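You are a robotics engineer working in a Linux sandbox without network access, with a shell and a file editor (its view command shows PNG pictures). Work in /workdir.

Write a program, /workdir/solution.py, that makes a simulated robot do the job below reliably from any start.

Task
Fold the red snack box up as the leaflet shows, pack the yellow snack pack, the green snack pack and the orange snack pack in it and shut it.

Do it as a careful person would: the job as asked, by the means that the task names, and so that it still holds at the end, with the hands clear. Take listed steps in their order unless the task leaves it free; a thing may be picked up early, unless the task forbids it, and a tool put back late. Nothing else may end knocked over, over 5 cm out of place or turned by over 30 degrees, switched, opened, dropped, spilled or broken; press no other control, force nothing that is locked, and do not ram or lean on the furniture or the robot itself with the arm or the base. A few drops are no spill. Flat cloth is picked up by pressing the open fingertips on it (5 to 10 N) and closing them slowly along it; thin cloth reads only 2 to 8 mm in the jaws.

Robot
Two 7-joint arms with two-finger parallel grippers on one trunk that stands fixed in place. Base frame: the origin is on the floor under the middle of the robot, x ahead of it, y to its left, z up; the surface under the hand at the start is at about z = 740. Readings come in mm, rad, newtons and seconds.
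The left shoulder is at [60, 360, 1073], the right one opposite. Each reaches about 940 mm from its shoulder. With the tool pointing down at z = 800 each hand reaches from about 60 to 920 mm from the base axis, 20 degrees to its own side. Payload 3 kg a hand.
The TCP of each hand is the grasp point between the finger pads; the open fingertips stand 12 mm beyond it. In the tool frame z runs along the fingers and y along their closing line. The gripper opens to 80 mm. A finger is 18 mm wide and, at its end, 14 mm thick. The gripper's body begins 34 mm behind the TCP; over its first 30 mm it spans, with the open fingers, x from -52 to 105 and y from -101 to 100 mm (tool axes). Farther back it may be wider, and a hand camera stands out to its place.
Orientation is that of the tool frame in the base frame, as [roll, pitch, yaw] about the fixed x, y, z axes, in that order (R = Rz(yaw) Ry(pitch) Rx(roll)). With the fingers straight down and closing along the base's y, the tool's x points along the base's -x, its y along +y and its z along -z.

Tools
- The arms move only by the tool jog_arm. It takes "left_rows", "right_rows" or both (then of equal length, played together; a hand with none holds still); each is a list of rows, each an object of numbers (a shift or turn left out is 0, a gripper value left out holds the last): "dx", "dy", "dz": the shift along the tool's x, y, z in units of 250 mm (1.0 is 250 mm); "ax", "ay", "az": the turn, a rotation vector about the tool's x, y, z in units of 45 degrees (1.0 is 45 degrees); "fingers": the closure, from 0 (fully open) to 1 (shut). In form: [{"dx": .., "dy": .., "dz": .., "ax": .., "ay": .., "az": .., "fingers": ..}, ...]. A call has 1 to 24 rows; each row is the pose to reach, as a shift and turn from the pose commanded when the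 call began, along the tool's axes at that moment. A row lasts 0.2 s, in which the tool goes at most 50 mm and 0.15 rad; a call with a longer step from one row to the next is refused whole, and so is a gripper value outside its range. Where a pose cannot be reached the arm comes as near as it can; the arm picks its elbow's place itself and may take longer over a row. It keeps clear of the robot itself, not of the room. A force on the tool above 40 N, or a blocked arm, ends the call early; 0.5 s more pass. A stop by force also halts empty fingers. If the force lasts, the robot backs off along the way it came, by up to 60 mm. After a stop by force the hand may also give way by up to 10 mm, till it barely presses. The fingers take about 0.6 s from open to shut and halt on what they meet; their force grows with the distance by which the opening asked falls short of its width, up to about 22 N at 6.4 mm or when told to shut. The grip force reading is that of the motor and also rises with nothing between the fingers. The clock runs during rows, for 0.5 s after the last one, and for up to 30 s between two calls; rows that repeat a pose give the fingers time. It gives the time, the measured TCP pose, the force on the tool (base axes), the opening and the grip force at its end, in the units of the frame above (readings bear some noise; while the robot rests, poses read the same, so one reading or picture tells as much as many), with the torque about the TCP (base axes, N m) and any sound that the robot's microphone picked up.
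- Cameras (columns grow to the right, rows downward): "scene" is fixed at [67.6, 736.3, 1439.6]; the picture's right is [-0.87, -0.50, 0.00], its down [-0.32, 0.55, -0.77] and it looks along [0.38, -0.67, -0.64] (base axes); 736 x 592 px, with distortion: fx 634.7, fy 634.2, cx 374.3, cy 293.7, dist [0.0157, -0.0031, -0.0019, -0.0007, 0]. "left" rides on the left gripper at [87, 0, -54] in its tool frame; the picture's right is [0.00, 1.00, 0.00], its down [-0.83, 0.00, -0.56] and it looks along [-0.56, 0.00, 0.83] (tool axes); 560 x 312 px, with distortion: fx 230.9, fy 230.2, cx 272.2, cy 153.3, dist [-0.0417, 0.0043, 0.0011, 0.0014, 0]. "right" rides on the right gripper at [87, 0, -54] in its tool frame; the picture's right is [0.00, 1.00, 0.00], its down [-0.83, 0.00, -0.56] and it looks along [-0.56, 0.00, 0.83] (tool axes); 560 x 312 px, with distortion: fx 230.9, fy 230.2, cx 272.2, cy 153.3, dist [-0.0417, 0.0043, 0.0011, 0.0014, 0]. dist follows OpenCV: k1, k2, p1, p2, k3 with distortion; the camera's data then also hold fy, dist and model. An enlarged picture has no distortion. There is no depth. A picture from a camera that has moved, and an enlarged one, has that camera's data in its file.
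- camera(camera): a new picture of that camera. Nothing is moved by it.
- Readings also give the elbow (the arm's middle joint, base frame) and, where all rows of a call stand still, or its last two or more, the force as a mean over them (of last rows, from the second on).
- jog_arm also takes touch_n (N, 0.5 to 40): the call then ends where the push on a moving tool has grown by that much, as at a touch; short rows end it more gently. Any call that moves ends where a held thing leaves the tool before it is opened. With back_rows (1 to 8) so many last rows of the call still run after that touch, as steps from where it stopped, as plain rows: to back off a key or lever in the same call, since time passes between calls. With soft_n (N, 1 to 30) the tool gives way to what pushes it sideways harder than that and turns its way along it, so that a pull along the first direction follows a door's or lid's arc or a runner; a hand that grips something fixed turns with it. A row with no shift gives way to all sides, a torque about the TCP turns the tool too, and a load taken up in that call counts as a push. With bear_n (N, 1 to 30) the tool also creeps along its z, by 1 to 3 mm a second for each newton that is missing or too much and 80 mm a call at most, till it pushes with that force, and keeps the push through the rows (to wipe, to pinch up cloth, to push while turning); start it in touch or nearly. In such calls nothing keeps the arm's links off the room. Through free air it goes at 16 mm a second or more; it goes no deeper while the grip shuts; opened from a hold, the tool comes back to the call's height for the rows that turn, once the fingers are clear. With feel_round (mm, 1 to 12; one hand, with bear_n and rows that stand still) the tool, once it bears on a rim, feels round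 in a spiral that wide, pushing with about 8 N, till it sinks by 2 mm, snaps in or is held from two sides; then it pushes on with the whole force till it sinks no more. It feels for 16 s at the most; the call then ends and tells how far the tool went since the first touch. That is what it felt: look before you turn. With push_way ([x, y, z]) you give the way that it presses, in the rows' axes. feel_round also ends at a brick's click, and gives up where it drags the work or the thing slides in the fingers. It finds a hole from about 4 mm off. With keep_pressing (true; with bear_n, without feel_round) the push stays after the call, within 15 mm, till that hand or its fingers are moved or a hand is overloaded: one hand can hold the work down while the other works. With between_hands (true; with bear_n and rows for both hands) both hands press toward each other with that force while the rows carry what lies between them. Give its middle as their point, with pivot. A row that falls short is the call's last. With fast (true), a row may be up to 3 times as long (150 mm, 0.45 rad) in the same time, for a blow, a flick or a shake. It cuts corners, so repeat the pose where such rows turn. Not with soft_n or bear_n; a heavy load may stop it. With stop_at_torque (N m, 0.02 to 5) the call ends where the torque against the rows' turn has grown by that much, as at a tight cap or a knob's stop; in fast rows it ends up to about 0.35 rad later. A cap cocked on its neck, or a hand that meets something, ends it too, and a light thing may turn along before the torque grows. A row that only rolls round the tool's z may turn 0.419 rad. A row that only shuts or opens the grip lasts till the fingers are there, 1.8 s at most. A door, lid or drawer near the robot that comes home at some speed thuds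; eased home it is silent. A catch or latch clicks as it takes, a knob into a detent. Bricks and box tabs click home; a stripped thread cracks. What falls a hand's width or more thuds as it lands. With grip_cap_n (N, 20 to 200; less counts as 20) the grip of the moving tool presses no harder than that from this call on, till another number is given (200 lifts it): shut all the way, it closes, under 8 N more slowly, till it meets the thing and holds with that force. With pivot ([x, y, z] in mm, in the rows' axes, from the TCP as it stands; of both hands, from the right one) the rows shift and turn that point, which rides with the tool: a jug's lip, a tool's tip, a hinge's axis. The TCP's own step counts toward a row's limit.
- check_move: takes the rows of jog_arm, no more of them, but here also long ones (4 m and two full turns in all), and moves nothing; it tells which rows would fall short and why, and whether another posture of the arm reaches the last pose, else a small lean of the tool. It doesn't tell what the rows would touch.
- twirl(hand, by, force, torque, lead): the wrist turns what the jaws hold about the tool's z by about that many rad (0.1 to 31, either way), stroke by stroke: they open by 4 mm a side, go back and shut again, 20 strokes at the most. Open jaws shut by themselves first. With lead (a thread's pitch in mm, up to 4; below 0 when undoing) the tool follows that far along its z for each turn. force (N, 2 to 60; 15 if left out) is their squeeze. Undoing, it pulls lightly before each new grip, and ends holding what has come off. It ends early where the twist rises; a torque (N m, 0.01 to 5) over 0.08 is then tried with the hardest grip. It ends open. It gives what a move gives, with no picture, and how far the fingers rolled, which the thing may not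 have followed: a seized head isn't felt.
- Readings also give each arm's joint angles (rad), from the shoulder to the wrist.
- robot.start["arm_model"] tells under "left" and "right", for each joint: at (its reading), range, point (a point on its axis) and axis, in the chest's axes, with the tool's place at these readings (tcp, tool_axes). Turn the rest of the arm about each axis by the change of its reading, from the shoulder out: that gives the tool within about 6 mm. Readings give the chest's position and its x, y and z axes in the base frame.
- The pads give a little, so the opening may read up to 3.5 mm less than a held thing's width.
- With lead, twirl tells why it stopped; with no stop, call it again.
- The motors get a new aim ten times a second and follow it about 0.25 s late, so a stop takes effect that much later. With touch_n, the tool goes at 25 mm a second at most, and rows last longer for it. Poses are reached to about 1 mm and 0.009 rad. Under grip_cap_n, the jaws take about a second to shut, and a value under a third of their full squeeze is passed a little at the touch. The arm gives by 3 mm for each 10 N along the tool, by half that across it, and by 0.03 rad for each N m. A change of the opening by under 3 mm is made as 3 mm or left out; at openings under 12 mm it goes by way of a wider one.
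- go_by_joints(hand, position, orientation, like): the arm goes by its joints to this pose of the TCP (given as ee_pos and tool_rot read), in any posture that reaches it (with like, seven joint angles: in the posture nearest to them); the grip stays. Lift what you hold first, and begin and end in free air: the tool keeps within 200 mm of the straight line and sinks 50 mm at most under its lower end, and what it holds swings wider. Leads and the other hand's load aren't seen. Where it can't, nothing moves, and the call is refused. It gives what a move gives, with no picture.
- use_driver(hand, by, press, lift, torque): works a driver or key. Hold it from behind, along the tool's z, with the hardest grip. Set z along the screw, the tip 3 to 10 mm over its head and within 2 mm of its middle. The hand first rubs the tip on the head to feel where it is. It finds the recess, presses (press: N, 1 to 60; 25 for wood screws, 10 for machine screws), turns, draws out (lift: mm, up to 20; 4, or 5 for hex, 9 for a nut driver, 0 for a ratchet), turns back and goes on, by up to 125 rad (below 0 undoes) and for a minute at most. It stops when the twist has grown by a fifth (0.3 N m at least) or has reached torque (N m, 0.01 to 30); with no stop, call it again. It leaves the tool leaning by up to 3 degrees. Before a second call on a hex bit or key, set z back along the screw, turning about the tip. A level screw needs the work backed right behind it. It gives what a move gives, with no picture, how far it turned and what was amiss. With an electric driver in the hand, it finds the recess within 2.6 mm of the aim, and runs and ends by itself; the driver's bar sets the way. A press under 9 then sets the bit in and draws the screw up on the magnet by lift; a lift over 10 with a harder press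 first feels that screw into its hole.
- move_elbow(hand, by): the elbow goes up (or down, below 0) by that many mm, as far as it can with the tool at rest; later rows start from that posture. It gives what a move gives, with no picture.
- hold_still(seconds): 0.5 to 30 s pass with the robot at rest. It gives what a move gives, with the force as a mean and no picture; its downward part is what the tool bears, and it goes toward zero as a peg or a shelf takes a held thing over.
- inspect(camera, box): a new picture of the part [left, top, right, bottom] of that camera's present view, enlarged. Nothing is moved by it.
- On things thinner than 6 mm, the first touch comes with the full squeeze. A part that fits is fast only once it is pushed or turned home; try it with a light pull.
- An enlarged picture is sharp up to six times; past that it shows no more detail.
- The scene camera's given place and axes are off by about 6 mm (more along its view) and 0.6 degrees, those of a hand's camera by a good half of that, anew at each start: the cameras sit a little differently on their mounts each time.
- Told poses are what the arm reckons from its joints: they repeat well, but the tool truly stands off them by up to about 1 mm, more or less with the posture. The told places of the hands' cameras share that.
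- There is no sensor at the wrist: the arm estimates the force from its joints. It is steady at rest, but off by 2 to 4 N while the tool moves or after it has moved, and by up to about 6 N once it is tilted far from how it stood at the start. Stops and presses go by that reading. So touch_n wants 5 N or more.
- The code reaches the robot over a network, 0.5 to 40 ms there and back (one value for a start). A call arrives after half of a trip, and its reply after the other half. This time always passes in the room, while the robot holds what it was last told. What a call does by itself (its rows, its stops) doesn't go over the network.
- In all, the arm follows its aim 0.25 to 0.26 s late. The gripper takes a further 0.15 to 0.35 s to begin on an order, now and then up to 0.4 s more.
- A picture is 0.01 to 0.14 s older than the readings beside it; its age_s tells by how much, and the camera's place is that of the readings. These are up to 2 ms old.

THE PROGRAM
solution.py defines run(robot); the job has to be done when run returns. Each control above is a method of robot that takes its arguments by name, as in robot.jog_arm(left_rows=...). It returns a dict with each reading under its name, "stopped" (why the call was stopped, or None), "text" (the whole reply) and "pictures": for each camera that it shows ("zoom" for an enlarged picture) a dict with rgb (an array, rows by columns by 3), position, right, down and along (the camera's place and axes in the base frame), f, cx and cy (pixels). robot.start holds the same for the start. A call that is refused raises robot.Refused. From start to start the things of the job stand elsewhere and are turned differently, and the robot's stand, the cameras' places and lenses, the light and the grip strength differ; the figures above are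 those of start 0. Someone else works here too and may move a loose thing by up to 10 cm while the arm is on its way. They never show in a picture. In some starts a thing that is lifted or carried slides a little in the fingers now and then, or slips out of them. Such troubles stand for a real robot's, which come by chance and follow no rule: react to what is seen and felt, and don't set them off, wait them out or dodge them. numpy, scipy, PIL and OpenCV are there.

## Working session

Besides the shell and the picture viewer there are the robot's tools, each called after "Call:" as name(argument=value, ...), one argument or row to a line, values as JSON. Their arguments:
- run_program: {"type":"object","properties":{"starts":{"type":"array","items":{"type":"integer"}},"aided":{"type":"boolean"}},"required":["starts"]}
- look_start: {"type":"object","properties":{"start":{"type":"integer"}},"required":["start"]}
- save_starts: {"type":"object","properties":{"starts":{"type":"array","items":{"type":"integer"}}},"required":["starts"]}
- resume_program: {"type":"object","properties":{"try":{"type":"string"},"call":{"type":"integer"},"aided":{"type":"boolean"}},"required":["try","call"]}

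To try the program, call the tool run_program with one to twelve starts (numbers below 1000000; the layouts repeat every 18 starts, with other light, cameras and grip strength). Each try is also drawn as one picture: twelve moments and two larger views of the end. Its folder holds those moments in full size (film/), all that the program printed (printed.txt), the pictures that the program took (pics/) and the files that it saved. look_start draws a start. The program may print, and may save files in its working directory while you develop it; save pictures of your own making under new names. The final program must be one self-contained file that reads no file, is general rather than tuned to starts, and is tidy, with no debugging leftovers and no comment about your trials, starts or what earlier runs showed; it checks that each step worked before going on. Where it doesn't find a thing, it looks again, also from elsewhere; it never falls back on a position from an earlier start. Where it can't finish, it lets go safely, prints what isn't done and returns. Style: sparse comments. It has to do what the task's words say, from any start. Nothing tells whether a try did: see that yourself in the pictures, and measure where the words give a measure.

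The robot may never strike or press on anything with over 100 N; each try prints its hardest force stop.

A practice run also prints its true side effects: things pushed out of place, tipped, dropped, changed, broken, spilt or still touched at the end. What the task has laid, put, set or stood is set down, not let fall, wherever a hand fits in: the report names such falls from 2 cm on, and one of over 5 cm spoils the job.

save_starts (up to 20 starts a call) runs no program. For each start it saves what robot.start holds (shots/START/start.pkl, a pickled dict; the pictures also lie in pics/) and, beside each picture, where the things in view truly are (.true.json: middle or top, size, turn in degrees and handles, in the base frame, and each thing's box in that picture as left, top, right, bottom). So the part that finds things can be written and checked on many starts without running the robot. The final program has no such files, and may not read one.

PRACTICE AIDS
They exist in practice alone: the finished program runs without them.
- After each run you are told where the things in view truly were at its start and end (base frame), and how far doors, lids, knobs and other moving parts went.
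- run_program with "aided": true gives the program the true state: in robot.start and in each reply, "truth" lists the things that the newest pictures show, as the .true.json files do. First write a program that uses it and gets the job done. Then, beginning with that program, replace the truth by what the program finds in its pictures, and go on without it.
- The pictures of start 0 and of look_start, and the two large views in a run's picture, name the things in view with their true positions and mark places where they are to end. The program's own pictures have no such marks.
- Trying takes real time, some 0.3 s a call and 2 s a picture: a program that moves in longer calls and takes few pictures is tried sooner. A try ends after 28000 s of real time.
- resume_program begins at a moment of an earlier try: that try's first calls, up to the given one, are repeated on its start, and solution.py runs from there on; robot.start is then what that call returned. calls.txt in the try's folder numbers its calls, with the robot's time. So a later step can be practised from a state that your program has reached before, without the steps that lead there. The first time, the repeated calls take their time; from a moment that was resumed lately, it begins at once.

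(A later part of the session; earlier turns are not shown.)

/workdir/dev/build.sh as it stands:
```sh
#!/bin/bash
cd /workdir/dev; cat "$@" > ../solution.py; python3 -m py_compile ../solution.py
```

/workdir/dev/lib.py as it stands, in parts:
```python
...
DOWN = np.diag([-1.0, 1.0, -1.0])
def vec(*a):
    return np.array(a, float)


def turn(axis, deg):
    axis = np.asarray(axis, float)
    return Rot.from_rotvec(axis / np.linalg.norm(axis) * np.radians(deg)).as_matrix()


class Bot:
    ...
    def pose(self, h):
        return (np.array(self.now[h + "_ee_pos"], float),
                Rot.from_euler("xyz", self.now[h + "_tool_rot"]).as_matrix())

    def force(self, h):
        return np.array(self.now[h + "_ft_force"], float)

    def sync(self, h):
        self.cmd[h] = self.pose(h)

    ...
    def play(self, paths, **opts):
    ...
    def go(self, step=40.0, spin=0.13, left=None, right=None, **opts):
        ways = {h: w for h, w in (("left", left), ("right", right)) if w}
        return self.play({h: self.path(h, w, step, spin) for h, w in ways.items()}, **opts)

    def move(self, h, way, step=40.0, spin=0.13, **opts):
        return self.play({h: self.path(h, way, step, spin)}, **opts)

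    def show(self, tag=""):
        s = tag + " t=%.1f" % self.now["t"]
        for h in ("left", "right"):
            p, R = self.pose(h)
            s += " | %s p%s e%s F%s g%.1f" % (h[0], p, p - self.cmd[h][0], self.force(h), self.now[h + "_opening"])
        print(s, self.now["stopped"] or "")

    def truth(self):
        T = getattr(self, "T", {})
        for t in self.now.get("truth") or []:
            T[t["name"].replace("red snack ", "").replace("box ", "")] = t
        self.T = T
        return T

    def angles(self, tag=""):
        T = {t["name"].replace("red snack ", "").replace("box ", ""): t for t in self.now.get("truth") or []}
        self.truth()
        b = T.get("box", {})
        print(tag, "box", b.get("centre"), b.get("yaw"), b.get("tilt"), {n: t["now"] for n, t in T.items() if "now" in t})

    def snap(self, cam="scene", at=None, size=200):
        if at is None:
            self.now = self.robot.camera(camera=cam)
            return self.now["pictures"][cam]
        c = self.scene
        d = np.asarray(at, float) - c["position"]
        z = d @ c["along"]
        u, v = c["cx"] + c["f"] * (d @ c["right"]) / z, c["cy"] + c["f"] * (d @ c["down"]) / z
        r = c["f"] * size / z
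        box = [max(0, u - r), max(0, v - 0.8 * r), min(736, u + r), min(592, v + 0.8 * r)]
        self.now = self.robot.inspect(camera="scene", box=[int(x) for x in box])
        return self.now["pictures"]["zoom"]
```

View /tmp/a.png

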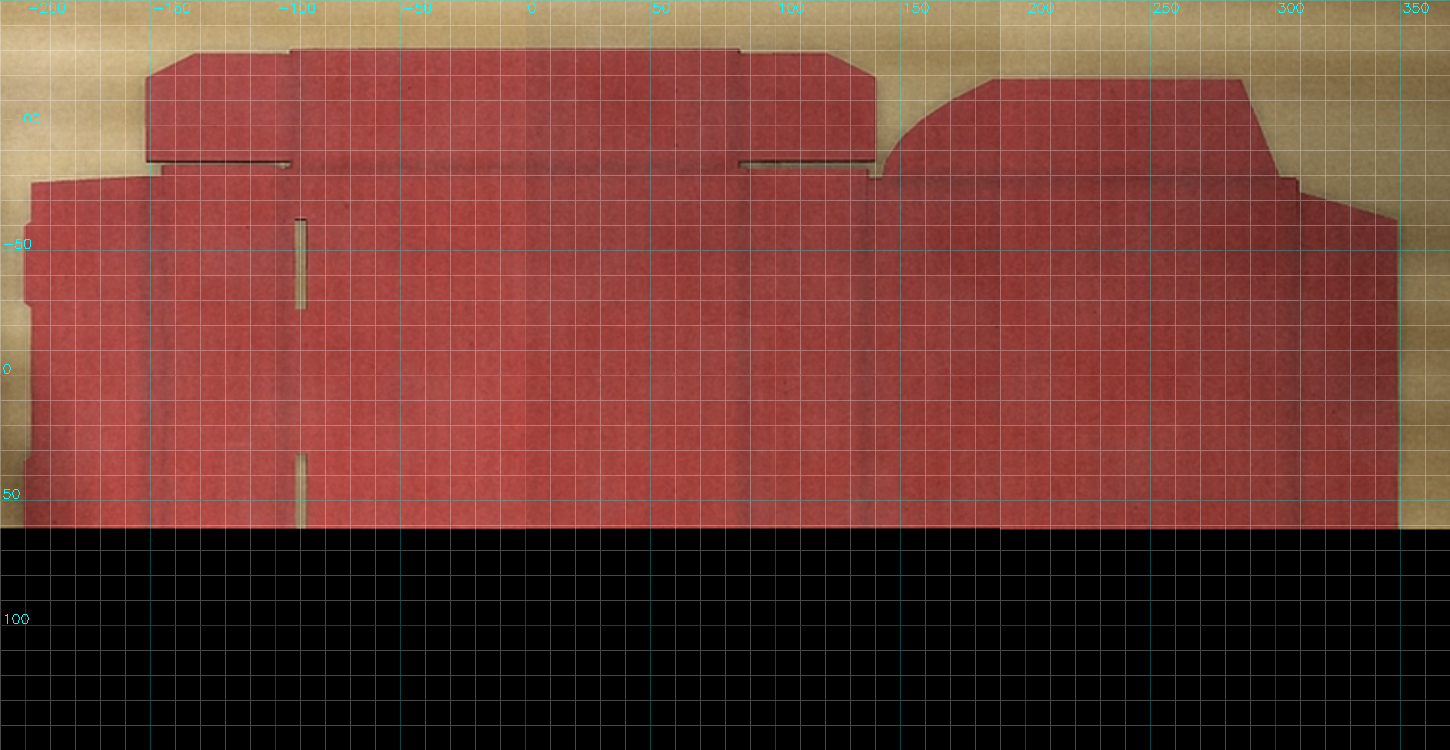

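View /tmp/b.png

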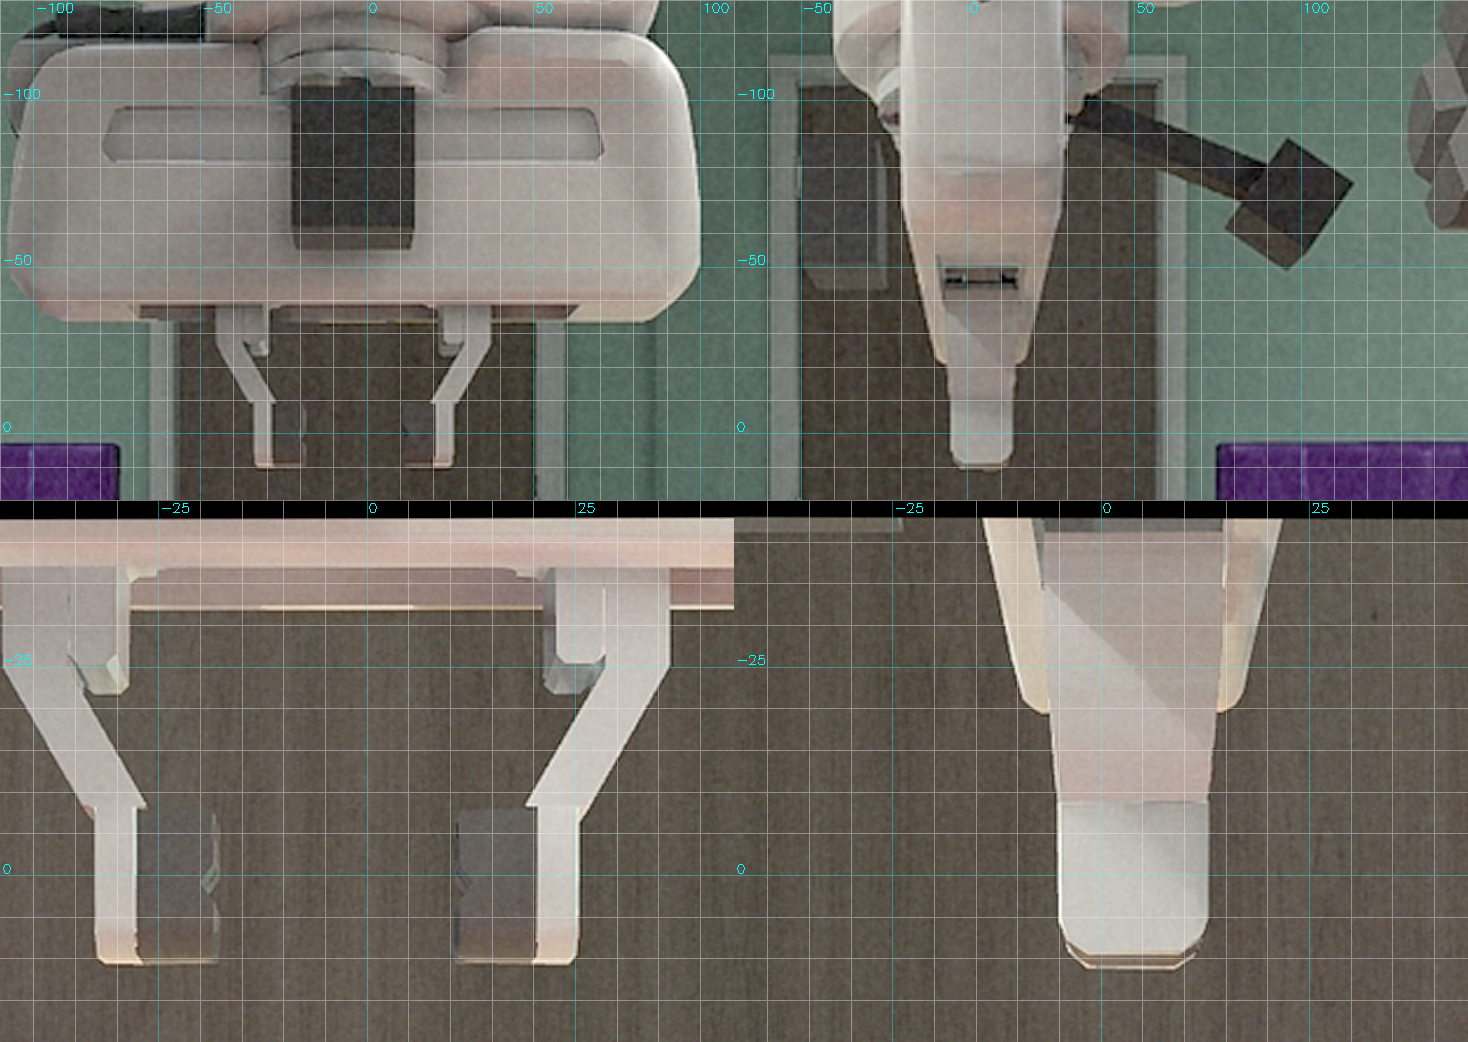

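```bash
cd /workdir/dev; cat > e2.py <<'EOF'

def run(robot):
    b = Bot(robot); b.scene = robot.start["pictures"]["scene"]
    c = np.array(b.truth()["box"]["centre"]); c[2] = 752
    RL = turn(X, -20) @ turn(Z, -90) @ DOWN
    RR = turn(Y, -4) @ turn(Z, 90) @ DOWN
    print(RL[:,2], RR[:,2], RR[:,1])
    # right: outer pad inner lower edge, tool y = -X so near finger at +y
    tip = vec(0, 40, 11)
    def rp(u, z, R=RR): return c + vec(u, -45, z) - R @ tip
    b.go(left=[(c + vec(25, 75, 120), RL), (c + vec(25, 75, 25), RL)], right=[(rp(-142, 150), RR), (rp(-142, 15), RR)]); b.show()
    b.move("left", [(c + vec(25, 75, 5),)], step=3, touch_n=12); b.show("hold")
    b.move("right", [(rp(-142, -6),)], step=2, touch_n=6); b.show("board")
    b.snap("scene", c + vec(-60,0,20), 200); b.angles()
EOF
./build.sh lib.py e2.py
```

```text
(no output)
```

Call:
run_program(
  starts=[4],
  aided=true,
)

```text
start 4: the program ran to its end; ended at 8 s after 4 calls; force stops 0; side effects: order board is still touched; order is still touched; picture: runs/005_start4/film.png
truly, at the start (base frame, mm): red snack box middle [495.0, 63.0, 753.0], turned 0.0 degrees; yellow snack pack middle [547.0, -252.0, 762.0], turned 86.0 degrees; red snack box inside top [495.0, 65.0, 755.0], turned 0.0 degrees; green snack pack middle [651.0, -264.0, 762.0], turned 78.0 degrees; orange snack pack middle [365.0, -304.0, 762.0], turned 155.0 degrees; red snack box left side middle [384.0, 63.0, 753.0], turned to 0.0 degrees (shut 90.0, open 0.0); order box board middle [495.0, 70.0, 746.0], turned -90.0 degrees; red snack box left back ear middle [384.0, 179.0, 753.0], turned to 0.0 degrees (shut 90.0, open 0.0); red snack box left front ear middle [384.0, -54.0, 753.0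], turned to -0.0 degrees (shut 90.0, open 0.0); red snack box inner wall middle [495.0, -108.0, 753.0], turned to 0.0 degrees (shut 90.0, open 0.0); red snack box back wall middle [495.0, 180.0, 753.0], turned to -0.0 degrees (shut 90.0, open 0.0); red snack box front wall middle [495.0, -53.0, 753.0], turned to -0.0 degrees (shut 90.0, open 0.0); red snack box wall top middle [495.0, -81.0, 753.0], turned to -0.0 degrees (shut 90.0, open 0.0); red snack box right side middle [606.0, 64.0, 753.0], turned to 0.0 degrees (shut 90.0, open 0.0); red snack box left lid wing middle [394.0, 294.0, 753.0], turned to 0.0 degrees (shut 90.0, open 0.0); red snack box right back ear middle [606.0, 179.0, 753.0], turned to 0.0 degrees (shut 90.0, open 0.0)
truly, at the end (base frame, mm): red snack box middle [495.0, 64.0, 753.0], turned 0.0 degrees; yellow snack pack middle [547.0, -252.0, 762.0], turned 86.0 degrees; red snack box inside top [495.0, 65.0, 755.0], turned 0.0 degrees; green snack pack middle [651.0, -264.0, 762.0], turned 78.0 degrees; orange snack pack middle [365.0, -304.0, 762.0], turned 155.0 degrees; red snack box left side middle [384.0, 64.0, 753.0], turned to 0.0 degrees (shut 90.0, open 0.0); red snack box back wall middle [495.0, 180.0, 753.0], turned to 0.0 degrees (shut 90.0, open 0.0); red snack box left front ear middle [384.0, -54.0, 753.0], turned to 0.0 degrees (shut 90.0, open 0.0); order box board middle [495.0, 70.0, 746.0], turned -90.0 degrees; red snack box right back ear middle [606.0, 180.0, 754.0], turned to 0.0 degrees (shut 90.0, open 0.0); red snack box right side middle [606.0, 64.0, 754.0], turned to 0.0 degrees (shut 90.0, open 0.0); red snack box front wall middle [495.0, -53.0, 753.0], turned to 0.0 degrees (shut 90.0, open 0.0);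 red snack box left back ear middle [384.0, 179.0, 754.0], turned to 0.0 degrees (shut 90.0, open 0.0); red snack box wall top middle [495.0, -80.0, 753.0], turned to -0.0 degrees (shut 90.0, open 0.0); red snack box lid middle [495.0, 291.0, 753.0], turned to -0.0 degrees (shut 90.0, open 0.0); red snack box inner wall middle [495.0, -108.0, 753.0], turned to -0.0 degrees (shut 90.0, open 0.0)
truly, parts that move: red snack box left side turns from 90 (shut) to 0 (open) degrees: 0 at the start, 0 to 0 on the way, 0 at the end; red snack box left back ear turns from 90 (shut) to 0 (open) degrees: 0 at the start, 0 to 0 on the way, 0 at the end; red snack box left front ear turns from 90 (shut) to 0 (open) degrees: -0 at the start, -0 to -0 on the way, 0 at the end; red snack box inner wall turns from 90 (shut) to 0 (open) degrees: 0 at the start, 0 to 0 on the way, -0 at the end; red snack box back wall turns from 90 (shut) to 0 (open) degrees: -0 at the start, -0 to -0 on the way, 0 at the end; red snack box front wall turns from 90 (shut) to 0 (open) degrees: -0 at the start, -0 to -0 on the way, 0 at the end; red snack box wall top turns from 90 (shut) to 0 (open) degrees: -0 at the start, -0 to -0 on the way, -0 at the end; red snack box right side turns from 90 (shut) to 0 (open) degrees: 0 at the start, 0 to 0 on the way, 0 at the end
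[ 0.  -0.3 -0.9] [ 0.1  0.  -1. ] [-1.   0.  -0.1]
 t=4.0 | l p[520.3 137.8 776.7] e[ 0.3 -0.2 -0.3] F[-3.  -0.5  0. ] g79.9 | r p[391.3  18.7 780.4] e[-0.8  0.7 -0.4] F[-1.7  0.4  0.3] g79.9 
hold t=5.7 | l p[520.9 137.6 769.6] e[0. 0. 0.] F[-1.6 -0.2 -0.1] g79.9 | r p[391.4  17.6 780.3] e[-0.7 -0.4 -0.5] F[-0.4  1.2 -0.3] g79.9 stopped in row 6 (left hand): the force on the tool changed by as much as was asked; the commanded pose now lies on the row's line, as far along as the tool got
board t=8.1 | l p[520.7 137.6 769.6] e[-0.2  0.   0. ] F[-1.9 -0.2 -0.7] g79.9 | r p[391.   17.3 768.4] e[0. 0. 0.] F[-0.8 -0.3  1.8] g79.9 stopped in row 10 (right hand): the force on the tool changed by as much as was asked; the commanded pose now lies on the row's line, as far along as the tool got
 box [495.0, 64.0, 753.0] 0.0 0 {'left side': 0.0, 'back wall': 0.0, 'left front ear': 0.0, 'right back ear': 0.0, 'right side': 0.0, 'front wall': 0.0, 'left back ear': 0.0, 'wall top': -0.0, 'lid': -0.0, 'inner wall': -0.0}
```

```bash
cd /workdir/dev; cat > e2.py <<'EOF'

def run(robot):
    b = Bot(robot); b.scene = robot.start["pictures"]["scene"]
    c = np.array(b.truth()["box"]["centre"]); c[2] = 752
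    RL = turn(X, -20) @ turn(Z, -90) @ DOWN
    RR = turn(Y, -4) @ turn(Z, 90) @ DOWN
    tip = vec(0, 40, 12)
    def rp(u, z, R=RR): return c + vec(u, -45, z) - R @ tip
    def st(tag):
        p, R = b.pose("right"); T = b.truth()
        print(tag, "tip", p + R @ tip - c, "err", p - b.cmd["right"][0], "FR", b.force("right"), "FL", b.force("left"), T["left side"]["now"], T["box"]["centre"], T["box"]["yaw"], T["box"]["tilt"], (b.now["stopped"] or "")[:50])
    b.go(left=[(c + vec(25, 75, 120), RL), (c + vec(25, 75, 22), RL)], right=[(rp(-141, 150), RR), (rp(-141, 8), RR)])
    b.move("left", [(c + vec(25, 75, 5),)], step=3, touch_n=8)
    b.play({"left": [(*b.cmd["left"], None)] * 5}, bear_n=22, keep_pressing=True, push_way=list(RL.T @ -Z)); b.show("hold")
    b.move("right", [(rp(-141, -6),)], step=2, touch_n=6); st("board")
    b.move("right", [(b.cmd["right"][0] + vec(12, 0, 0.2),)], step=1, touch_n=7); st("edge")
    b.snap("scene", c + vec(-100,0,20), 120)
    p0 = b.cmd["right"][0].copy(); r = 49.0
    for a in (0, 3, 6, 10, 15, 20, 30, 40):
        t = np.radians(a)
        b.move("right", [(p0 + vec(r - (r - 1.0) * np.cos(t), 0, (r - 1.0) * np.sin(t)),)], step=2); st("arc %d" % a)
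    b.snap("scene", c + vec(-100,0,20), 120)
EOF
./build.sh lib.py e2.py
```

```text
(no output)
```

Call:
run_program(
  starts=[4],
  aided=true,
)

```text
start 4: the program ran to its end; ended at 21 s after 15 calls; force stops 0; side effects: order is still touched; picture: runs/006_start4/film.png
truly, at the start (base frame, mm): red snack box middle [495.0, 63.0, 753.0], turned 0.0 degrees; yellow snack pack middle [547.0, -252.0, 762.0], turned 86.0 degrees; red snack box inside top [495.0, 65.0, 755.0], turned 0.0 degrees; green snack pack middle [651.0, -264.0, 762.0], turned 78.0 degrees; orange snack pack middle [365.0, -304.0, 762.0], turned 155.0 degrees; red snack box left side middle [384.0, 63.0, 753.0], turned to 0.0 degrees (shut 90.0, open 0.0); order box board middle [495.0, 70.0, 746.0], turned -90.0 degrees; red snack box left back ear middle [384.0, 179.0, 753.0], turned to 0.0 degrees (shut 90.0, open 0.0); red snack box left front ear middle [384.0, -54.0, 753.0], turned to -0.0 degrees (shut 90.0, open 0.0); red snack box inner wall middle [495.0, -108.0, 753.0], turned to 0.0 degrees (shut 90.0, open 0.0); red snack box back wall middle [495.0, 180.0, 753.0], turned to -0.0 degrees (shut 90.0, open 0.0); red snack box front wall middle [495.0, -53.0, 753.0], turned to -0.0 degrees (shut 90.0, open 0.0); red snack box wall top middle [495.0, -81.0, 753.0], turned to -0.0 degrees (shut 90.0, open 0.0); red snack box right side middle [606.0, 64.0, 753.0], turned to 0.0 degrees (shut 90.0, open 0.0); red snack box left lid wing middle [394.0, 294.0, 753.0], turned to 0.0 degrees (shut 90.0, open 0.0); red snack box right back ear middle [606.0, 179.0, 753.0], turned to 0.0 degrees (shut 90.0, open 0.0)
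truly, at the end (base frame, mm): red snack box middle [496.0, 63.0, 753.0], turned 0.0 degrees; yellow snack pack middle [547.0, -252.0, 762.0], turned 86.0 degrees; red snack box inside top [496.0, 65.0, 755.0], turned 0.0 degrees; green snack pack middle [651.0, -264.0, 762.0], turned 78.0 degrees; orange snack pack middle [365.0, -304.0, 762.0], turned 155.0 degrees; red snack box back wall middle [496.0, 179.0, 753.0], turned to 0.0 degrees (shut 90.0, open 0.0); red snack box left side middle [385.0, 63.0, 754.0], turned to 1.4 degrees (shut 90.0, open 0.0); order box board middle [495.0, 70.0, 746.0], turned -90.0 degrees; red snack box left front ear middle [385.0, -54.0, 754.0], turned to 0.0 degrees (shut 90.0, open 0.0); red snack box right back ear middle [607.0, 179.0, 754.0], turned to 0.0 degrees (shut 90.0, open 0.0); red snack box right side middle [607.0, 63.0, 754.0], turned to 0.0 degrees (shut 90.0, open 0.0); red snack box front wall middle [496.0, -53.0, 753.0], turned to 0.0 degrees (shut 90.0, open 0.0); red snack box wall top middle [497.0, -81.0, 753.0], turned to -0.0 degrees (shut 90.0, open 0.0); red snack box left back ear middle [385.0, 179.0, 754.0], turned to 0.0 degrees (shut 90.0, open 0.0); red snack box lid middle [496.0, 290.0, 753.0], turned to -0.0 degrees (shut 90.0, open 0.0); red snack box inner wall middle [497.0, -108.0, 753.0], turned to -0.0 degrees (shut 90.0, open 0.0)
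truly, parts that move: red snack box left side turns from 90 (shut) to 0 (open) degrees: 0 at the start, 0 to 1.8 on the way, 1.4 at the end; red snack box left back ear turns from 90 (shut) to 0 (open) degrees: 0 at the start, 0 to 0 on the way, 0 at the end; red snack box left front ear turns from 90 (shut) to 0 (open) degrees: -0 at the start, -0 to -0 on the way, 0 at the end; red snack box inner wall turns from 90 (shut) to 0 (open) degrees: 0 at the start, 0 to 0 on the way, -0 at the end; red snack box back wall turns from 90 (shut) to 0 (open) degrees: -0 at the start, -0 to -0 on the way, 0 at the end; red snack box front wall turns from 90 (shut) to 0 (open) degrees: -0 at the start, -0 to -0 on the way, 0 at the end; red snack box wall top turns from 90 (shut) to 0 (open) degrees: -0 at the start, -0 to -0 on the way, -0 at the end; red snack box right side turns from 90 (shut) to 0 (open) degrees: 0 at the start, 0 to 0 on the way, 0 at the end
hold t=6.9 | l p[520.8 137.9 769.2] e[ 0.  -0.1 -0.4] F[-5.7  1.4 21.5] g79.9 | r p[391.6  17.4 774.7] e[-1.5 -0.6 -0.1] F[-0.2 -0.3  0.5] g79.9 
board tip [-142.6  -46.     1.5] err [0. 0. 0.] FR [-3.5 -1.4  3.7] FL [-5.4  1.  21.5] 0.0 [495.0, 63.0, 753.0] 0.0 0 stopped in row 6 (right hand): the force on the to
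edge tip [-134.3  -45.9    1.6] err [0. 0. 0.] FR [-1.5 -0.4  1. ] FL [-4.5  1.1 21.6] 0.0 [496.0, 63.0, 753.0] 0.0 0 stopped in row 12 (right hand): the force on the t
arc 0 tip [-134.1  -45.5    1.4] err [-0.8  0.4 -0.3] FR [-1.9 -0.8  1.9] FL [-4.4  0.9 21.8] 0.0 [496.0, 63.0, 753.0] 0.0 0 
arc 3 tip [-133.9  -45.4    3.6] err [-0.7  0.5 -0.5] FR [-2.5 -0.1 -1.9] FL [-4.   0.9 21.4] 1.8 [496.0, 63.0, 753.0] 0.0 0 
arc 6 tip [-132.5  -46.1    6.3] err [ 0.5 -0.2 -0.3] FR [-1.5 -0.1 -1.5] FL [-3.9  0.7 21.7] 1.4 [496.0, 63.0, 753.0] 0.0 0 
arc 10 tip [-132.8  -45.9    9.3] err [-0.2  0.  -0.6] FR [-0.2  0.3 -1.2] FL [-3.4  0.5 21. ] 1.4 [496.0, 63.0, 753.0] 0.0 0 
arc 15 tip [-131.8  -45.9   13.4] err [-0.1  0.  -0.6] FR [-0.4  0.3 -1.2] FL [-3.6  0.9 21.5] 1.4 [496.0, 63.0, 753.0] 0.0 0 
arc 20 tip [-130.5  -45.5   17.5] err [-0.1  0.4 -0.5] FR [-1.1  0.  -0.9] FL [-3.7  0.8 21.4] 1.4 [496.0, 63.0, 753.0] 0.0 0 
arc 30 tip [-126.9  -46.2   25.1] err [-0.  -0.3 -0.5] FR [-0.6 -0.2 -2.1] FL [-3.7  0.8 21.9] 1.4 [496.0, 63.0, 753.0] 0.0 0 
arc 40 tip [-121.8  -45.9   32.3] err [ 0.3  0.  -0.2] FR [-0.1 -0.2 -1.2] FL [-3.6  0.5 21.9] 1.4 [496.0, 63.0, 753.0] 0.0 0
```

```bash
cd /workdir/dev; cat > e2.py <<'EOF'

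def run(robot):
    b = Bot(robot); b.scene = robot.start["pictures"]["scene"]
    c = np.array(b.truth()["box"]["centre"]); c[2] = 752
    RL = turn(X, -20) @ turn(Z, -90) @ DOWN
    RR = turn(Y, -4) @ turn(Z, 90) @ DOWN
    tip = vec(0, 40, 12)
    def rp(u, z, R=RR): return c + vec(u, -45, z) - R @ tip
    def st(tag):
        p, R = b.pose("right"); T = b.truth()
        print(tag, "tip", p + R @ tip - c, "err", p - b.cmd["right"][0], "FR", b.force("right"), "FL", b.force("left"), T["left side"]["now"], T["box"]["centre"], T["box"]["yaw"], T["box"]["tilt"], (b.now["stopped"] or "")[:30])
    b.go(left=[(c + vec(25, 75, 120), RL), (c + vec(25, 75, 22), RL)], right=[(rp(-141, 150), RR), (rp(-141, 8), RR)])
    b.move("left", [(c + vec(25, 75, 5),)], step=3, touch_n=8)
    b.play({"left": [(*b.cmd["left"], None)] * 5}, bear_n=25, keep_pressing=True, push_way=list(RL.T @ -Z))
    b.move("right", [(rp(-141, -6),)], step=2, touch_n=6)
    b.move("right", [(b.cmd["right"][0] + vec(12, 0, 0),)], step=1, touch_n=7); st("edge")
    p0 = b.cmd["right"][0].copy(); r = 48.0
    arc = lambda a: p0 + vec(r - r * np.cos(np.radians(a)), 0, r * np.sin(np.radians(a)))
    b.play({"right": [(arc(a), RR, None) for a in [0] * 6 + list(np.linspace(0, 25, 12))]}, bear_n=8, push_way=list(RR.T @ X)); st("bear")
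    print(b.now["text"][:200])
    b.snap("scene", c + vec(-100,0,20), 120)
    b.sync("right")
    for a in (40, 60, 40, 75, 90, 60, 30, 90):
        b.move("right", [(arc(a) + vec(3,0,-1),)], step=6); st("arc %d" % a)
    b.snap("scene", c + vec(-100,0,20), 120)
EOF
./build.sh lib.py e2.py
```

```text
(no output)
```

Call:
run_program(
  starts=[4],
  aided=true,
)

```text
start 4: the program crashed; ended at 16 s after 7 calls; force stops 0; side effects: order is still touched; picture: runs/007_start4/film.png
truly, at the start (base frame, mm): red snack box middle [495.0, 63.0, 753.0], turned 0.0 degrees; yellow snack pack middle [547.0, -252.0, 762.0], turned 86.0 degrees; red snack box inside top [495.0, 65.0, 755.0], turned 0.0 degrees; green snack pack middle [651.0, -264.0, 762.0], turned 78.0 degrees; orange snack pack middle [365.0, -304.0, 762.0], turned 155.0 degrees; red snack box left side middle [384.0, 63.0, 753.0], turned to 0.0 degrees (shut 90.0, open 0.0); order box board middle [495.0, 70.0, 746.0], turned -90.0 degrees; red snack box left back ear middle [384.0, 179.0, 753.0], turned to 0.0 degrees (shut 90.0, open 0.0); red snack box left front ear middle [384.0, -54.0, 753.0], turned to -0.0 degrees (shut 90.0, open 0.0); red snack box inner wall middle [495.0, -108.0, 753.0], turned to 0.0 degrees (shut 90.0, open 0.0); red snack box back wall middle [495.0, 180.0, 753.0], turned to -0.0 degrees (shut 90.0, open 0.0); red snack box front wall middle [495.0, -53.0, 753.0], turned to -0.0 degrees (shut 90.0, open 0.0); red snack box wall top middle [495.0, -81.0, 753.0], turned to -0.0 degrees (shut 90.0, open 0.0); red snack box right side middle [606.0, 64.0, 753.0], turned to 0.0 degrees (shut 90.0, open 0.0); red snack box left lid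 wing middle [394.0, 294.0, 753.0], turned to 0.0 degrees (shut 90.0, open 0.0); red snack box right back ear middle [606.0, 179.0, 753.0], turned to 0.0 degrees (shut 90.0, open 0.0)
truly, at the end (base frame, mm): red snack box middle [498.0, 64.0, 753.0], turned 1.0 degrees; yellow snack pack middle [547.0, -252.0, 762.0], turned 86.0 degrees; red snack box inside top [498.0, 65.0, 755.0], turned 1.0 degrees; green snack pack middle [651.0, -264.0, 762.0], turned 78.0 degrees; orange snack pack middle [365.0, -304.0, 762.0], turned 155.0 degrees; red snack box back wall middle [497.0, 180.0, 753.0], turned to 0.0 degrees (shut 90.0, open 0.0); red snack box left side middle [387.0, 63.0, 754.0], turned to 0.1 degrees (shut 90.0, open 0.0); order box board middle [495.0, 70.0, 746.0], turned -90.0 degrees; red snack box left front ear middle [388.0, -55.0, 754.0], turned to 0.0 degrees (shut 90.0, open 0.0); red snack box right back ear middle [608.0, 180.0, 753.0], turned to 0.0 degrees (shut 90.0, open 0.0); red snack box front wall middle [499.0, -53.0, 753.0], turned to 0.0 degrees (shut 90.0, open 0.0); red snack box right side middle [609.0, 65.0, 753.0], turned to 0.0 degrees (shut 90.0, open 0.0); red snack box wall top middle [499.0, -81.0, 753.0], turned to -0.0 degrees (shut 90.0, open 0.0); red snack box left back ear middle [386.0, 178.0, 754.0], turned to 0.0 degrees (shut 90.0, open 0.0); red snack box inner wall middle [500.0, -108.0, 753.0], turned to -0.0 degrees (shut 90.0, open 0.0); red snack box lid middle [496.0, 291.0, 754.0], turned to -0.0 degrees (shut 90.0, open 0.0)
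truly, parts that move: red snack box left side turns from 90 (shut) to 0 (open) degrees: 0 at the start, 0 to 0.1 on the way, 0.1 at the end; red snack box left back ear turns from 90 (shut) to 0 (open) degrees: 0 at the start, 0 to 0 on the way, 0 at the end; red snack box left front ear turns from 90 (shut) to 0 (open) degrees: -0 at the start, -0 to -0 on the way, 0 at the end; red snack box inner wall turns from 90 (shut) to 0 (open) degrees: 0 at the start, 0 to 0 on the way, -0 at the end; red snack box back wall turns from 90 (shut) to 0 (open) degrees: -0 at the start, -0 to -0 on the way, 0 at the end; red snack box front wall turns from 90 (shut) to 0 (open) degrees: -0 at the start, -0 to -0 on the way, 0 at the end; red snack box wall top turns from 90 (shut) to 0 (open) degrees: -0 at the start, -0 to -0 on the way, -0 at the end; red snack box right side turns from 90 (shut) to 0 (open) degrees: 0 at the start, 0 to 0 on the way, 0 at the end
edge tip [-133.5  -46.     1.6] err [0. 0. 0.] FR [-0.7 -0.8  0.3] FL [-5.7  0.7 23.2] 0.1 [497.0, 63.0, 753.0] 0.0 0 stopped in row 12 (right hand)
bear tip [-117.4  -46.2   22. ] err [11.6 -0.1  0.2] FR [-2.2  0.6 -0.9] FL [-2.8  0.1 24.6] 0.1 [498.0, 64.0, 753.0] 1.0 0 
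t: 15.8
left_ee_pos: [522.5, 137.7, 769.0]
left_tool_rot: [3.14, 0.352, 1.581]
left_ft_force: [-2.8, 0.1, 24.6]
left_still pressing with: 25
left_ft_torque: [-0.08, 0.13, 0.37]
left_opening: 79.9
left
Traceback (most recent call last):
  File "solution.py", line 136, in run
    b.sync("right")
    ~~~~~~^^^^^^^^^
  File "solution.py", line 34, in sync
    self.cmd[h] = self.pose(h)
                  ~~~~~~~~~^^^
  File "solution.py", line 27, in pose
    return (np.array(self.now[h + "_ee_pos"], float),
                     ~~~~~~~~^^^^^^^^^^^^^^^
KeyError: 'right_ee_pos'
```

```bash
cd /workdir; python3 -c "
from PIL import Image
import numpy as np,glob
a=np.array(Image.open('runs/004_start4/pics/016_zoom.png').convert('RGB'))
b=np.array(Image.open(sorted(glob.glob('runs/007_start4/pics/*zoom.png'))[0]).convert('RGB'))
a=(255*(a/255)**0.5).astype('uint8')
W=Image.new('RGB',(a.shape[1]+b.shape[1],max(a.shape[0],b.shape[0])))
W.paste(Image.fromarray(a),(0,0));W.paste(Image.fromarray(b),(a.shape[1],0));W.save('/tmp/a.png')"
```

```text
(no output)
```

View /tmp/a.png

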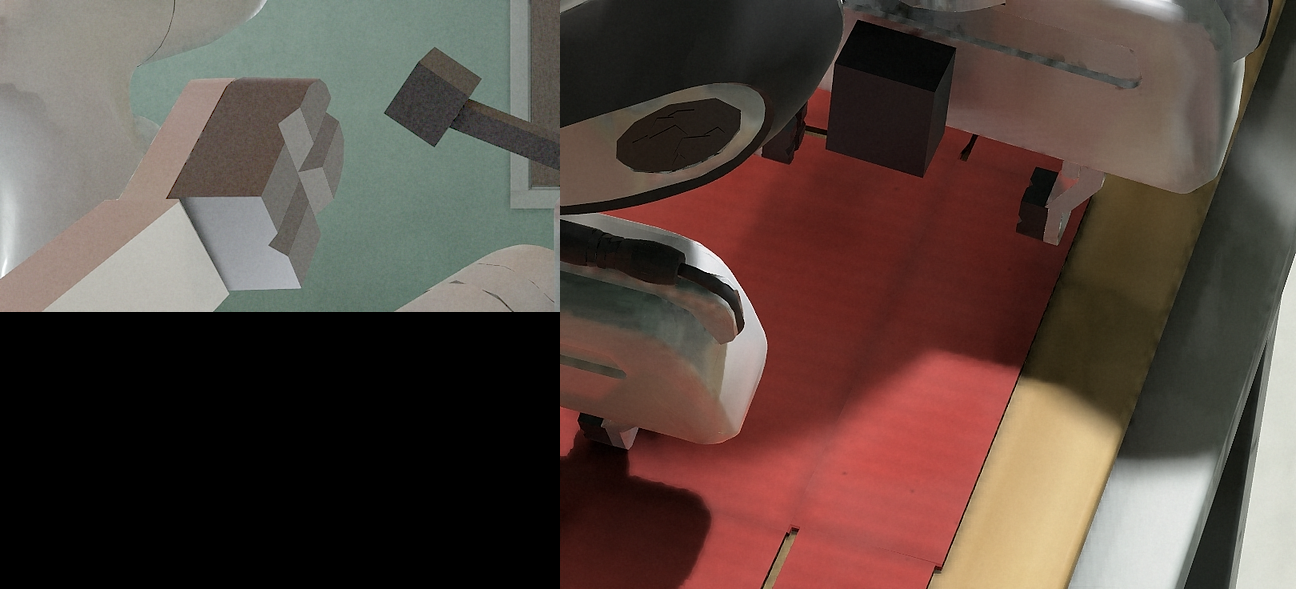

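```bash
cd /workdir/dev; python3 - <<'EOF'
s=open('lib.py').read()
s=s.replace('''            self.now = self.robot.camera(camera=cam)
            return''','''            self.now = {**self.now, **self.robot.camera(camera=cam)}
            return''').replace('''self.now = self.robot.inspect(camera="scene", box=[int(x) for x in box])''','''self.now = {**self.now, **self.robot.inspect(camera="scene", box=[int(x) for x in box])}''')
open('lib.py','w').write(s)
EOF
cat > e2.py <<'EOF'

def run(robot):
    b = Bot(robot); b.scene = robot.start["pictures"]["scene"]
    c = np.array(b.truth()["box"]["centre"]); c[2] = 752
    RL = turn(X, -20) @ turn(Z, -90) @ DOWN
    RR = turn(Z, 90) @ DOWN
    def rp(u, z, R): return c + vec(u, -45, z) - R @ tip
    def st(tag):
        p, R = b.pose("right"); T = b.truth()
        print(tag, p + R @ tip - c, "e", p - b.cmd["right"][0], "F", b.force("right"), T["left side"]["now"], T["box"]["centre"][0], T["box"]["tilt"])
    tip = vec(0, -14, 12)
    b.go(left=[(c + vec(25, 65, 120), RL), (c + vec(25, 65, 22), RL)], right=[(rp(-141, 150, RR), RR, 0), (rp(-141, 8, RR), RR)])
    b.move("left", [(c + vec(25, 65, 5),)], step=3, touch_n=8)
    b.play({"left": [(*b.cmd["left"], None)] * 5}, bear_n=28, keep_pressing=True, push_way=list(RL.T @ -Z))
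    for name, R, tip in (("outer", RR, vec(0, -14, 12)), ("outer+8", turn(Y, 8) @ RR, vec(0, -14, 12)), ("outer-5", turn(Y, -5) @ RR, vec(0, -14, 12))):
        b.move("right", [(rp(-141, 30, R), R), (rp(-141, 6, R), R)])
        b.move("right", [(rp(-141, -6, R),)], step=2, touch_n=6); st(name + " board")
        b.move("right", [(b.cmd["right"][0] + vec(14, 0, 0),)], step=1, touch_n=6); st("edge")
        p0 = b.cmd["right"][0].copy()
        for z in (0, 1.5, 3, 6, 10):
            b.move("right", [(p0 + vec(2.0 + z * z / 96, 0, z),)], step=1); st("up %.1f" % z)
        b.move("right", [(p0 + vec(-10, 0, 10),), (p0 + vec(-10, 0, 30),), (p0 + vec(20, 0, 30),), (p0 + vec(20, 0, 3.5),), (p0 + vec(20, 0, 30),)]); st("flat")
EOF
./build.sh lib.py e2.py
```

```text
(no output)
```

Call:
run_program(
  starts=[4],
  aided=true,
)

```text
start 4: the program ran to its end; ended at 41 s after 30 calls; force stops 0; side effects: order is still touched; picture: runs/008_start4/film.png
truly, at the start (base frame, mm): red snack box middle [495.0, 63.0, 753.0], turned 0.0 degrees; yellow snack pack middle [547.0, -252.0, 762.0], turned 86.0 degrees; red snack box inside top [495.0, 65.0, 755.0], turned 0.0 degrees; green snack pack middle [651.0, -264.0, 762.0], turned 78.0 degrees; orange snack pack middle [365.0, -304.0, 762.0], turned 155.0 degrees; red snack box left side middle [384.0, 63.0, 753.0], turned to 0.0 degrees (shut 90.0, open 0.0); order box board middle [495.0, 70.0, 746.0], turned -90.0 degrees; red snack box left back ear middle [384.0, 179.0, 753.0], turned to 0.0 degrees (shut 90.0, open 0.0); red snack box left front ear middle [384.0, -54.0, 753.0], turned to -0.0 degrees (shut 90.0, open 0.0); red snack box inner wall middle [495.0, -108.0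, 753.0], turned to 0.0 degrees (shut 90.0, open 0.0); red snack box back wall middle [495.0, 180.0, 753.0], turned to -0.0 degrees (shut 90.0, open 0.0); red snack box front wall middle [495.0, -53.0, 753.0], turned to -0.0 degrees (shut 90.0, open 0.0); red snack box wall top middle [495.0, -81.0, 753.0], turned to -0.0 degrees (shut 90.0, open 0.0); red snack box right side middle [606.0, 64.0, 753.0], turned to 0.0 degrees (shut 90.0, open 0.0); red snack box left lid wing middle [394.0, 294.0, 753.0], turned to 0.0 degrees (shut 90.0, open 0.0); red snack box right back ear middle [606.0, 179.0, 753.0], turned to 0.0 degrees (shut 90.0, open 0.0)
truly, at the end (base frame, mm): red snack box middle [497.0, 63.0, 753.0], turned 0.0 degrees; yellow snack pack middle [547.0, -252.0, 762.0], turned 86.0 degrees; red snack box inside top [497.0, 65.0, 755.0], turned 0.0 degrees; green snack pack middle [651.0, -264.0, 762.0], turned 78.0 degrees; orange snack pack middle [365.0, -304.0, 762.0], turned 155.0 degrees; red snack box back wall middle [497.0, 180.0, 753.0], turned to 0.0 degrees (shut 90.0, open 0.0); red snack box left side middle [386.0, 64.0, 754.0], turned to 1.4 degrees (shut 90.0, open 0.0); order box board middle [495.0, 70.0, 746.0], turned -90.0 degrees; red snack box left front ear middle [385.0, -54.0, 754.0], turned to 0.0 degrees (shut 90.0, open 0.0); red snack box right back ear middle [608.0, 179.0, 754.0], turned to 0.0 degrees (shut 90.0, open 0.0); red snack box right side middle [608.0, 63.0, 753.0], turned to 0.0 degrees (shut 90.0, open 0.0); red snack box left back ear middle [386.0, 179.0, 754.0], turned to 0.0 degrees (shut 90.0, open 0.0); red snack box front wall middle [497.0, -53.0, 753.0], turned to -0.0 degrees (shut 90.0, open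 0.0); red snack box lid middle [498.0, 291.0, 753.0], turned to -0.0 degrees (shut 90.0, open 0.0); red snack box wall top middle [496.0, -81.0, 753.0], turned to -0.0 degrees (shut 90.0, open 0.0); red snack box right lid wing middle [599.0, 293.0, 753.0], turned to 0.0 degrees (shut 90.0, open 0.0)
truly, parts that move: red snack box left side turns from 90 (shut) to 0 (open) degrees: 0 at the start, 0 to 1.4 on the way, 1.4 at the end; red snack box left back ear turns from 90 (shut) to 0 (open) degrees: 0 at the start, 0 to 0 on the way, 0 at the end; red snack box left front ear turns from 90 (shut) to 0 (open) degrees: -0 at the start, -0 to -0 on the way, 0 at the end; red snack box inner wall turns from 90 (shut) to 0 (open) degrees: 0 at the start, 0 to 0 on the way, 0 at the end; red snack box back wall turns from 90 (shut) to 0 (open) degrees: -0 at the start, -0 to -0 on the way, 0 at the end; red snack box front wall turns from 90 (shut) to 0 (open) degrees: -0 at the start, -0 to -0 on the way, -0 at the end; red snack box wall top turns from 90 (shut) to 0 (open) degrees: -0 at the start, -0 to -0 on the way, -0 at the end; red snack box right side turns from 90 (shut) to 0 (open) degrees: 0 at the start, 0 to 0 on the way, 0 at the end
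outer board [-141.4  -46.2    0.6] e [0. 0. 0.] F [-1.1  0.6 -0.9] 0.0 495.0 0
edge [-139.1  -45.9    0.8] e [0. 0. 0.] F [0.1 0.  0.3] 0.0 496.0 0
up 0.0 [-137.   -45.9    0.6] e [ 0.1  0.  -0.2] F [0.  0.6 0. ] 0.0 496.0 0
up 1.5 [-137.2  -45.9    1.7] e [-0.1  0.  -0.6] F [ 0.4  0.7 -0.9] 0.0 496.0 0
up 3.0 [-136.8  -45.6    3.3] e [ 0.2  0.3 -0.5] F [ 0.  -1.3 -0.3] 0.0 496.0 0
up 6.0 [-136.   -46.3    6. ] e [ 0.7 -0.4 -0.8] F [-0.3  0.5 -1.3] 0.0 496.0 0
up 10.0 [-135.6  -46.1   10.4] e [ 0.5 -0.2 -0.4] F [ 0.6  0.1 -0.9] 0.0 496.0 0
flat [-118.5  -45.8   30.5] e [ 0.6  0.1 -0.3] F [ 0.1 -0.4  0.3] 0.0 496.0 0
outer+8 board [-141.   -45.     0.4] e [0. 0. 0.] F [0.2 0.5 0.5] 0.0 496.0 0
edge [-140.   -44.6    0.5] e [0. 0. 0.] F [ 0.2 -0.3  0.6] 0.0 496.0 0
up 0.0 [-137.8  -44.9    0.6] e [ 0.2 -0.3  0.1] F [ 0.4 -0.3  0.9] 0.0 496.0 0
up 1.5 [-137.7  -44.8    1.7] e [ 0.3 -0.2 -0.3] F [0.4 0.3 0.3] 0.0 496.0 0
up 3.0 [-137.5  -44.7    3.2] e [ 0.4 -0.1 -0.3] F [-0.5 -1.   0. ] 0.0 496.0 0
up 6.0 [-137.4  -44.8    6.5] e [ 0.2 -0.2  0. ] F [ 0.7 -0.7 -0.9] 0.0 496.0 0
up 10.0 [-136.2  -44.9   10.5] e [ 0.8 -0.3  0. ] F [ 1.1 -1.1  0.3] 0.0 496.0 0
flat [-119.3  -45.9   30. ] e [ 0.7 -1.3 -0.5] F [ 0.2 -0.1 -0.6] 0.0 497.0 0
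outer-5 board [-140.5  -45.3    2.9] e [0. 0. 0.] F [-0.9 -0.2 -0.3] 0.0 497.0 0
edge [-135.2  -45.5    2.8] e [0. 0. 0.] F [-0.4 -0.8 -1.6] 0.0 497.0 0
up 0.0 [-132.9  -45.5    2.7] e [ 0.3 -0.1 -0.1] F [ 0.3 -0.2  0.2] 0.0 497.0 0
up 1.5 [-132.6  -45.6    3.5] e [ 0.6 -0.1 -0.7] F [-0.7 -0.8 -1.2] 1.0 497.0 0
up 3.0 [-132.3  -45.3    5.6] e [ 0.8  0.2 -0.2] F [-0.1  0.2  0.3] 1.4 497.0 0
up 6.0 [-132.3  -44.9    8.6] e [ 0.5  0.6 -0.2] F [-0.8  0.7  0. ] 1.4 497.0 0
up 10.0 [-131.2  -45.6   13.2] e [ 1.  -0.1  0.4] F [-0.6 -0.2 -0.9] 1.4 497.0 0
flat [-115.6  -45.8   32.9] e [-0.4 -0.4  0.1] F [ 0.2 -1.3 -1.6] 1.4 497.0 0
```

```bash
cd /workdir/dev; cat > e2.py <<'EOF'

def run(robot):
    b = Bot(robot); b.scene = robot.start["pictures"]["scene"]
    c = np.array(b.truth()["box"]["centre"]); c[2] = 752
    RL = turn(X, -20) @ turn(Z, -90) @ DOWN
    RR = turn(Z, 90) @ DOWN
    def rp(u, z, R): return c + vec(u, -45, z) - R @ tip
    def st(tag):
        p, R = b.pose("right"); T = b.truth()
        print(tag, p + R @ tip - c, "e", p - b.cmd["right"][0], "F", b.force("right"), T["left side"]["now"], T["box"]["centre"][0], T["box"]["tilt"])
    tip = vec(0, -14, 12); R = RR
    b.go(left=[(c + vec(25, 65, 120), RL), (c + vec(25, 65, 22), RL)], right=[(rp(-141, 150, RR), RR, 0), (rp(-141, 8, RR), RR)])
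    b.move("left", [(c + vec(25, 65, 5),)], step=3, touch_n=8)
    b.play({"left": [(*b.cmd["left"], None)] * 5}, bear_n=28, keep_pressing=True, push_way=list(RL.T @ -Z))
    for u in (-139, -136, -135, -134, -133, -132):
        b.move("right", [(rp(u, 1.0, R),)], step=2); st("in %d" % u)
    r = 45.5
    for a in (2, 5, 10, 15, 20, 30, 45, 60, 75):
        t = np.radians(a)
        b.move("right", [(rp(-86.5 - r * np.cos(t), 1.0 + r * np.sin(t) - a / 15, R),)], step=2); st("up %d" % a)
    b.snap("scene", c + vec(-100,0,20), 120)
    b.move("right", [(rp(-150, 45, R),)], step=5); st("off")
    b.now = robot.hold_still(seconds=5); st("later")
EOF
./build.sh lib.py e2.py
```

```text
(no output)
```

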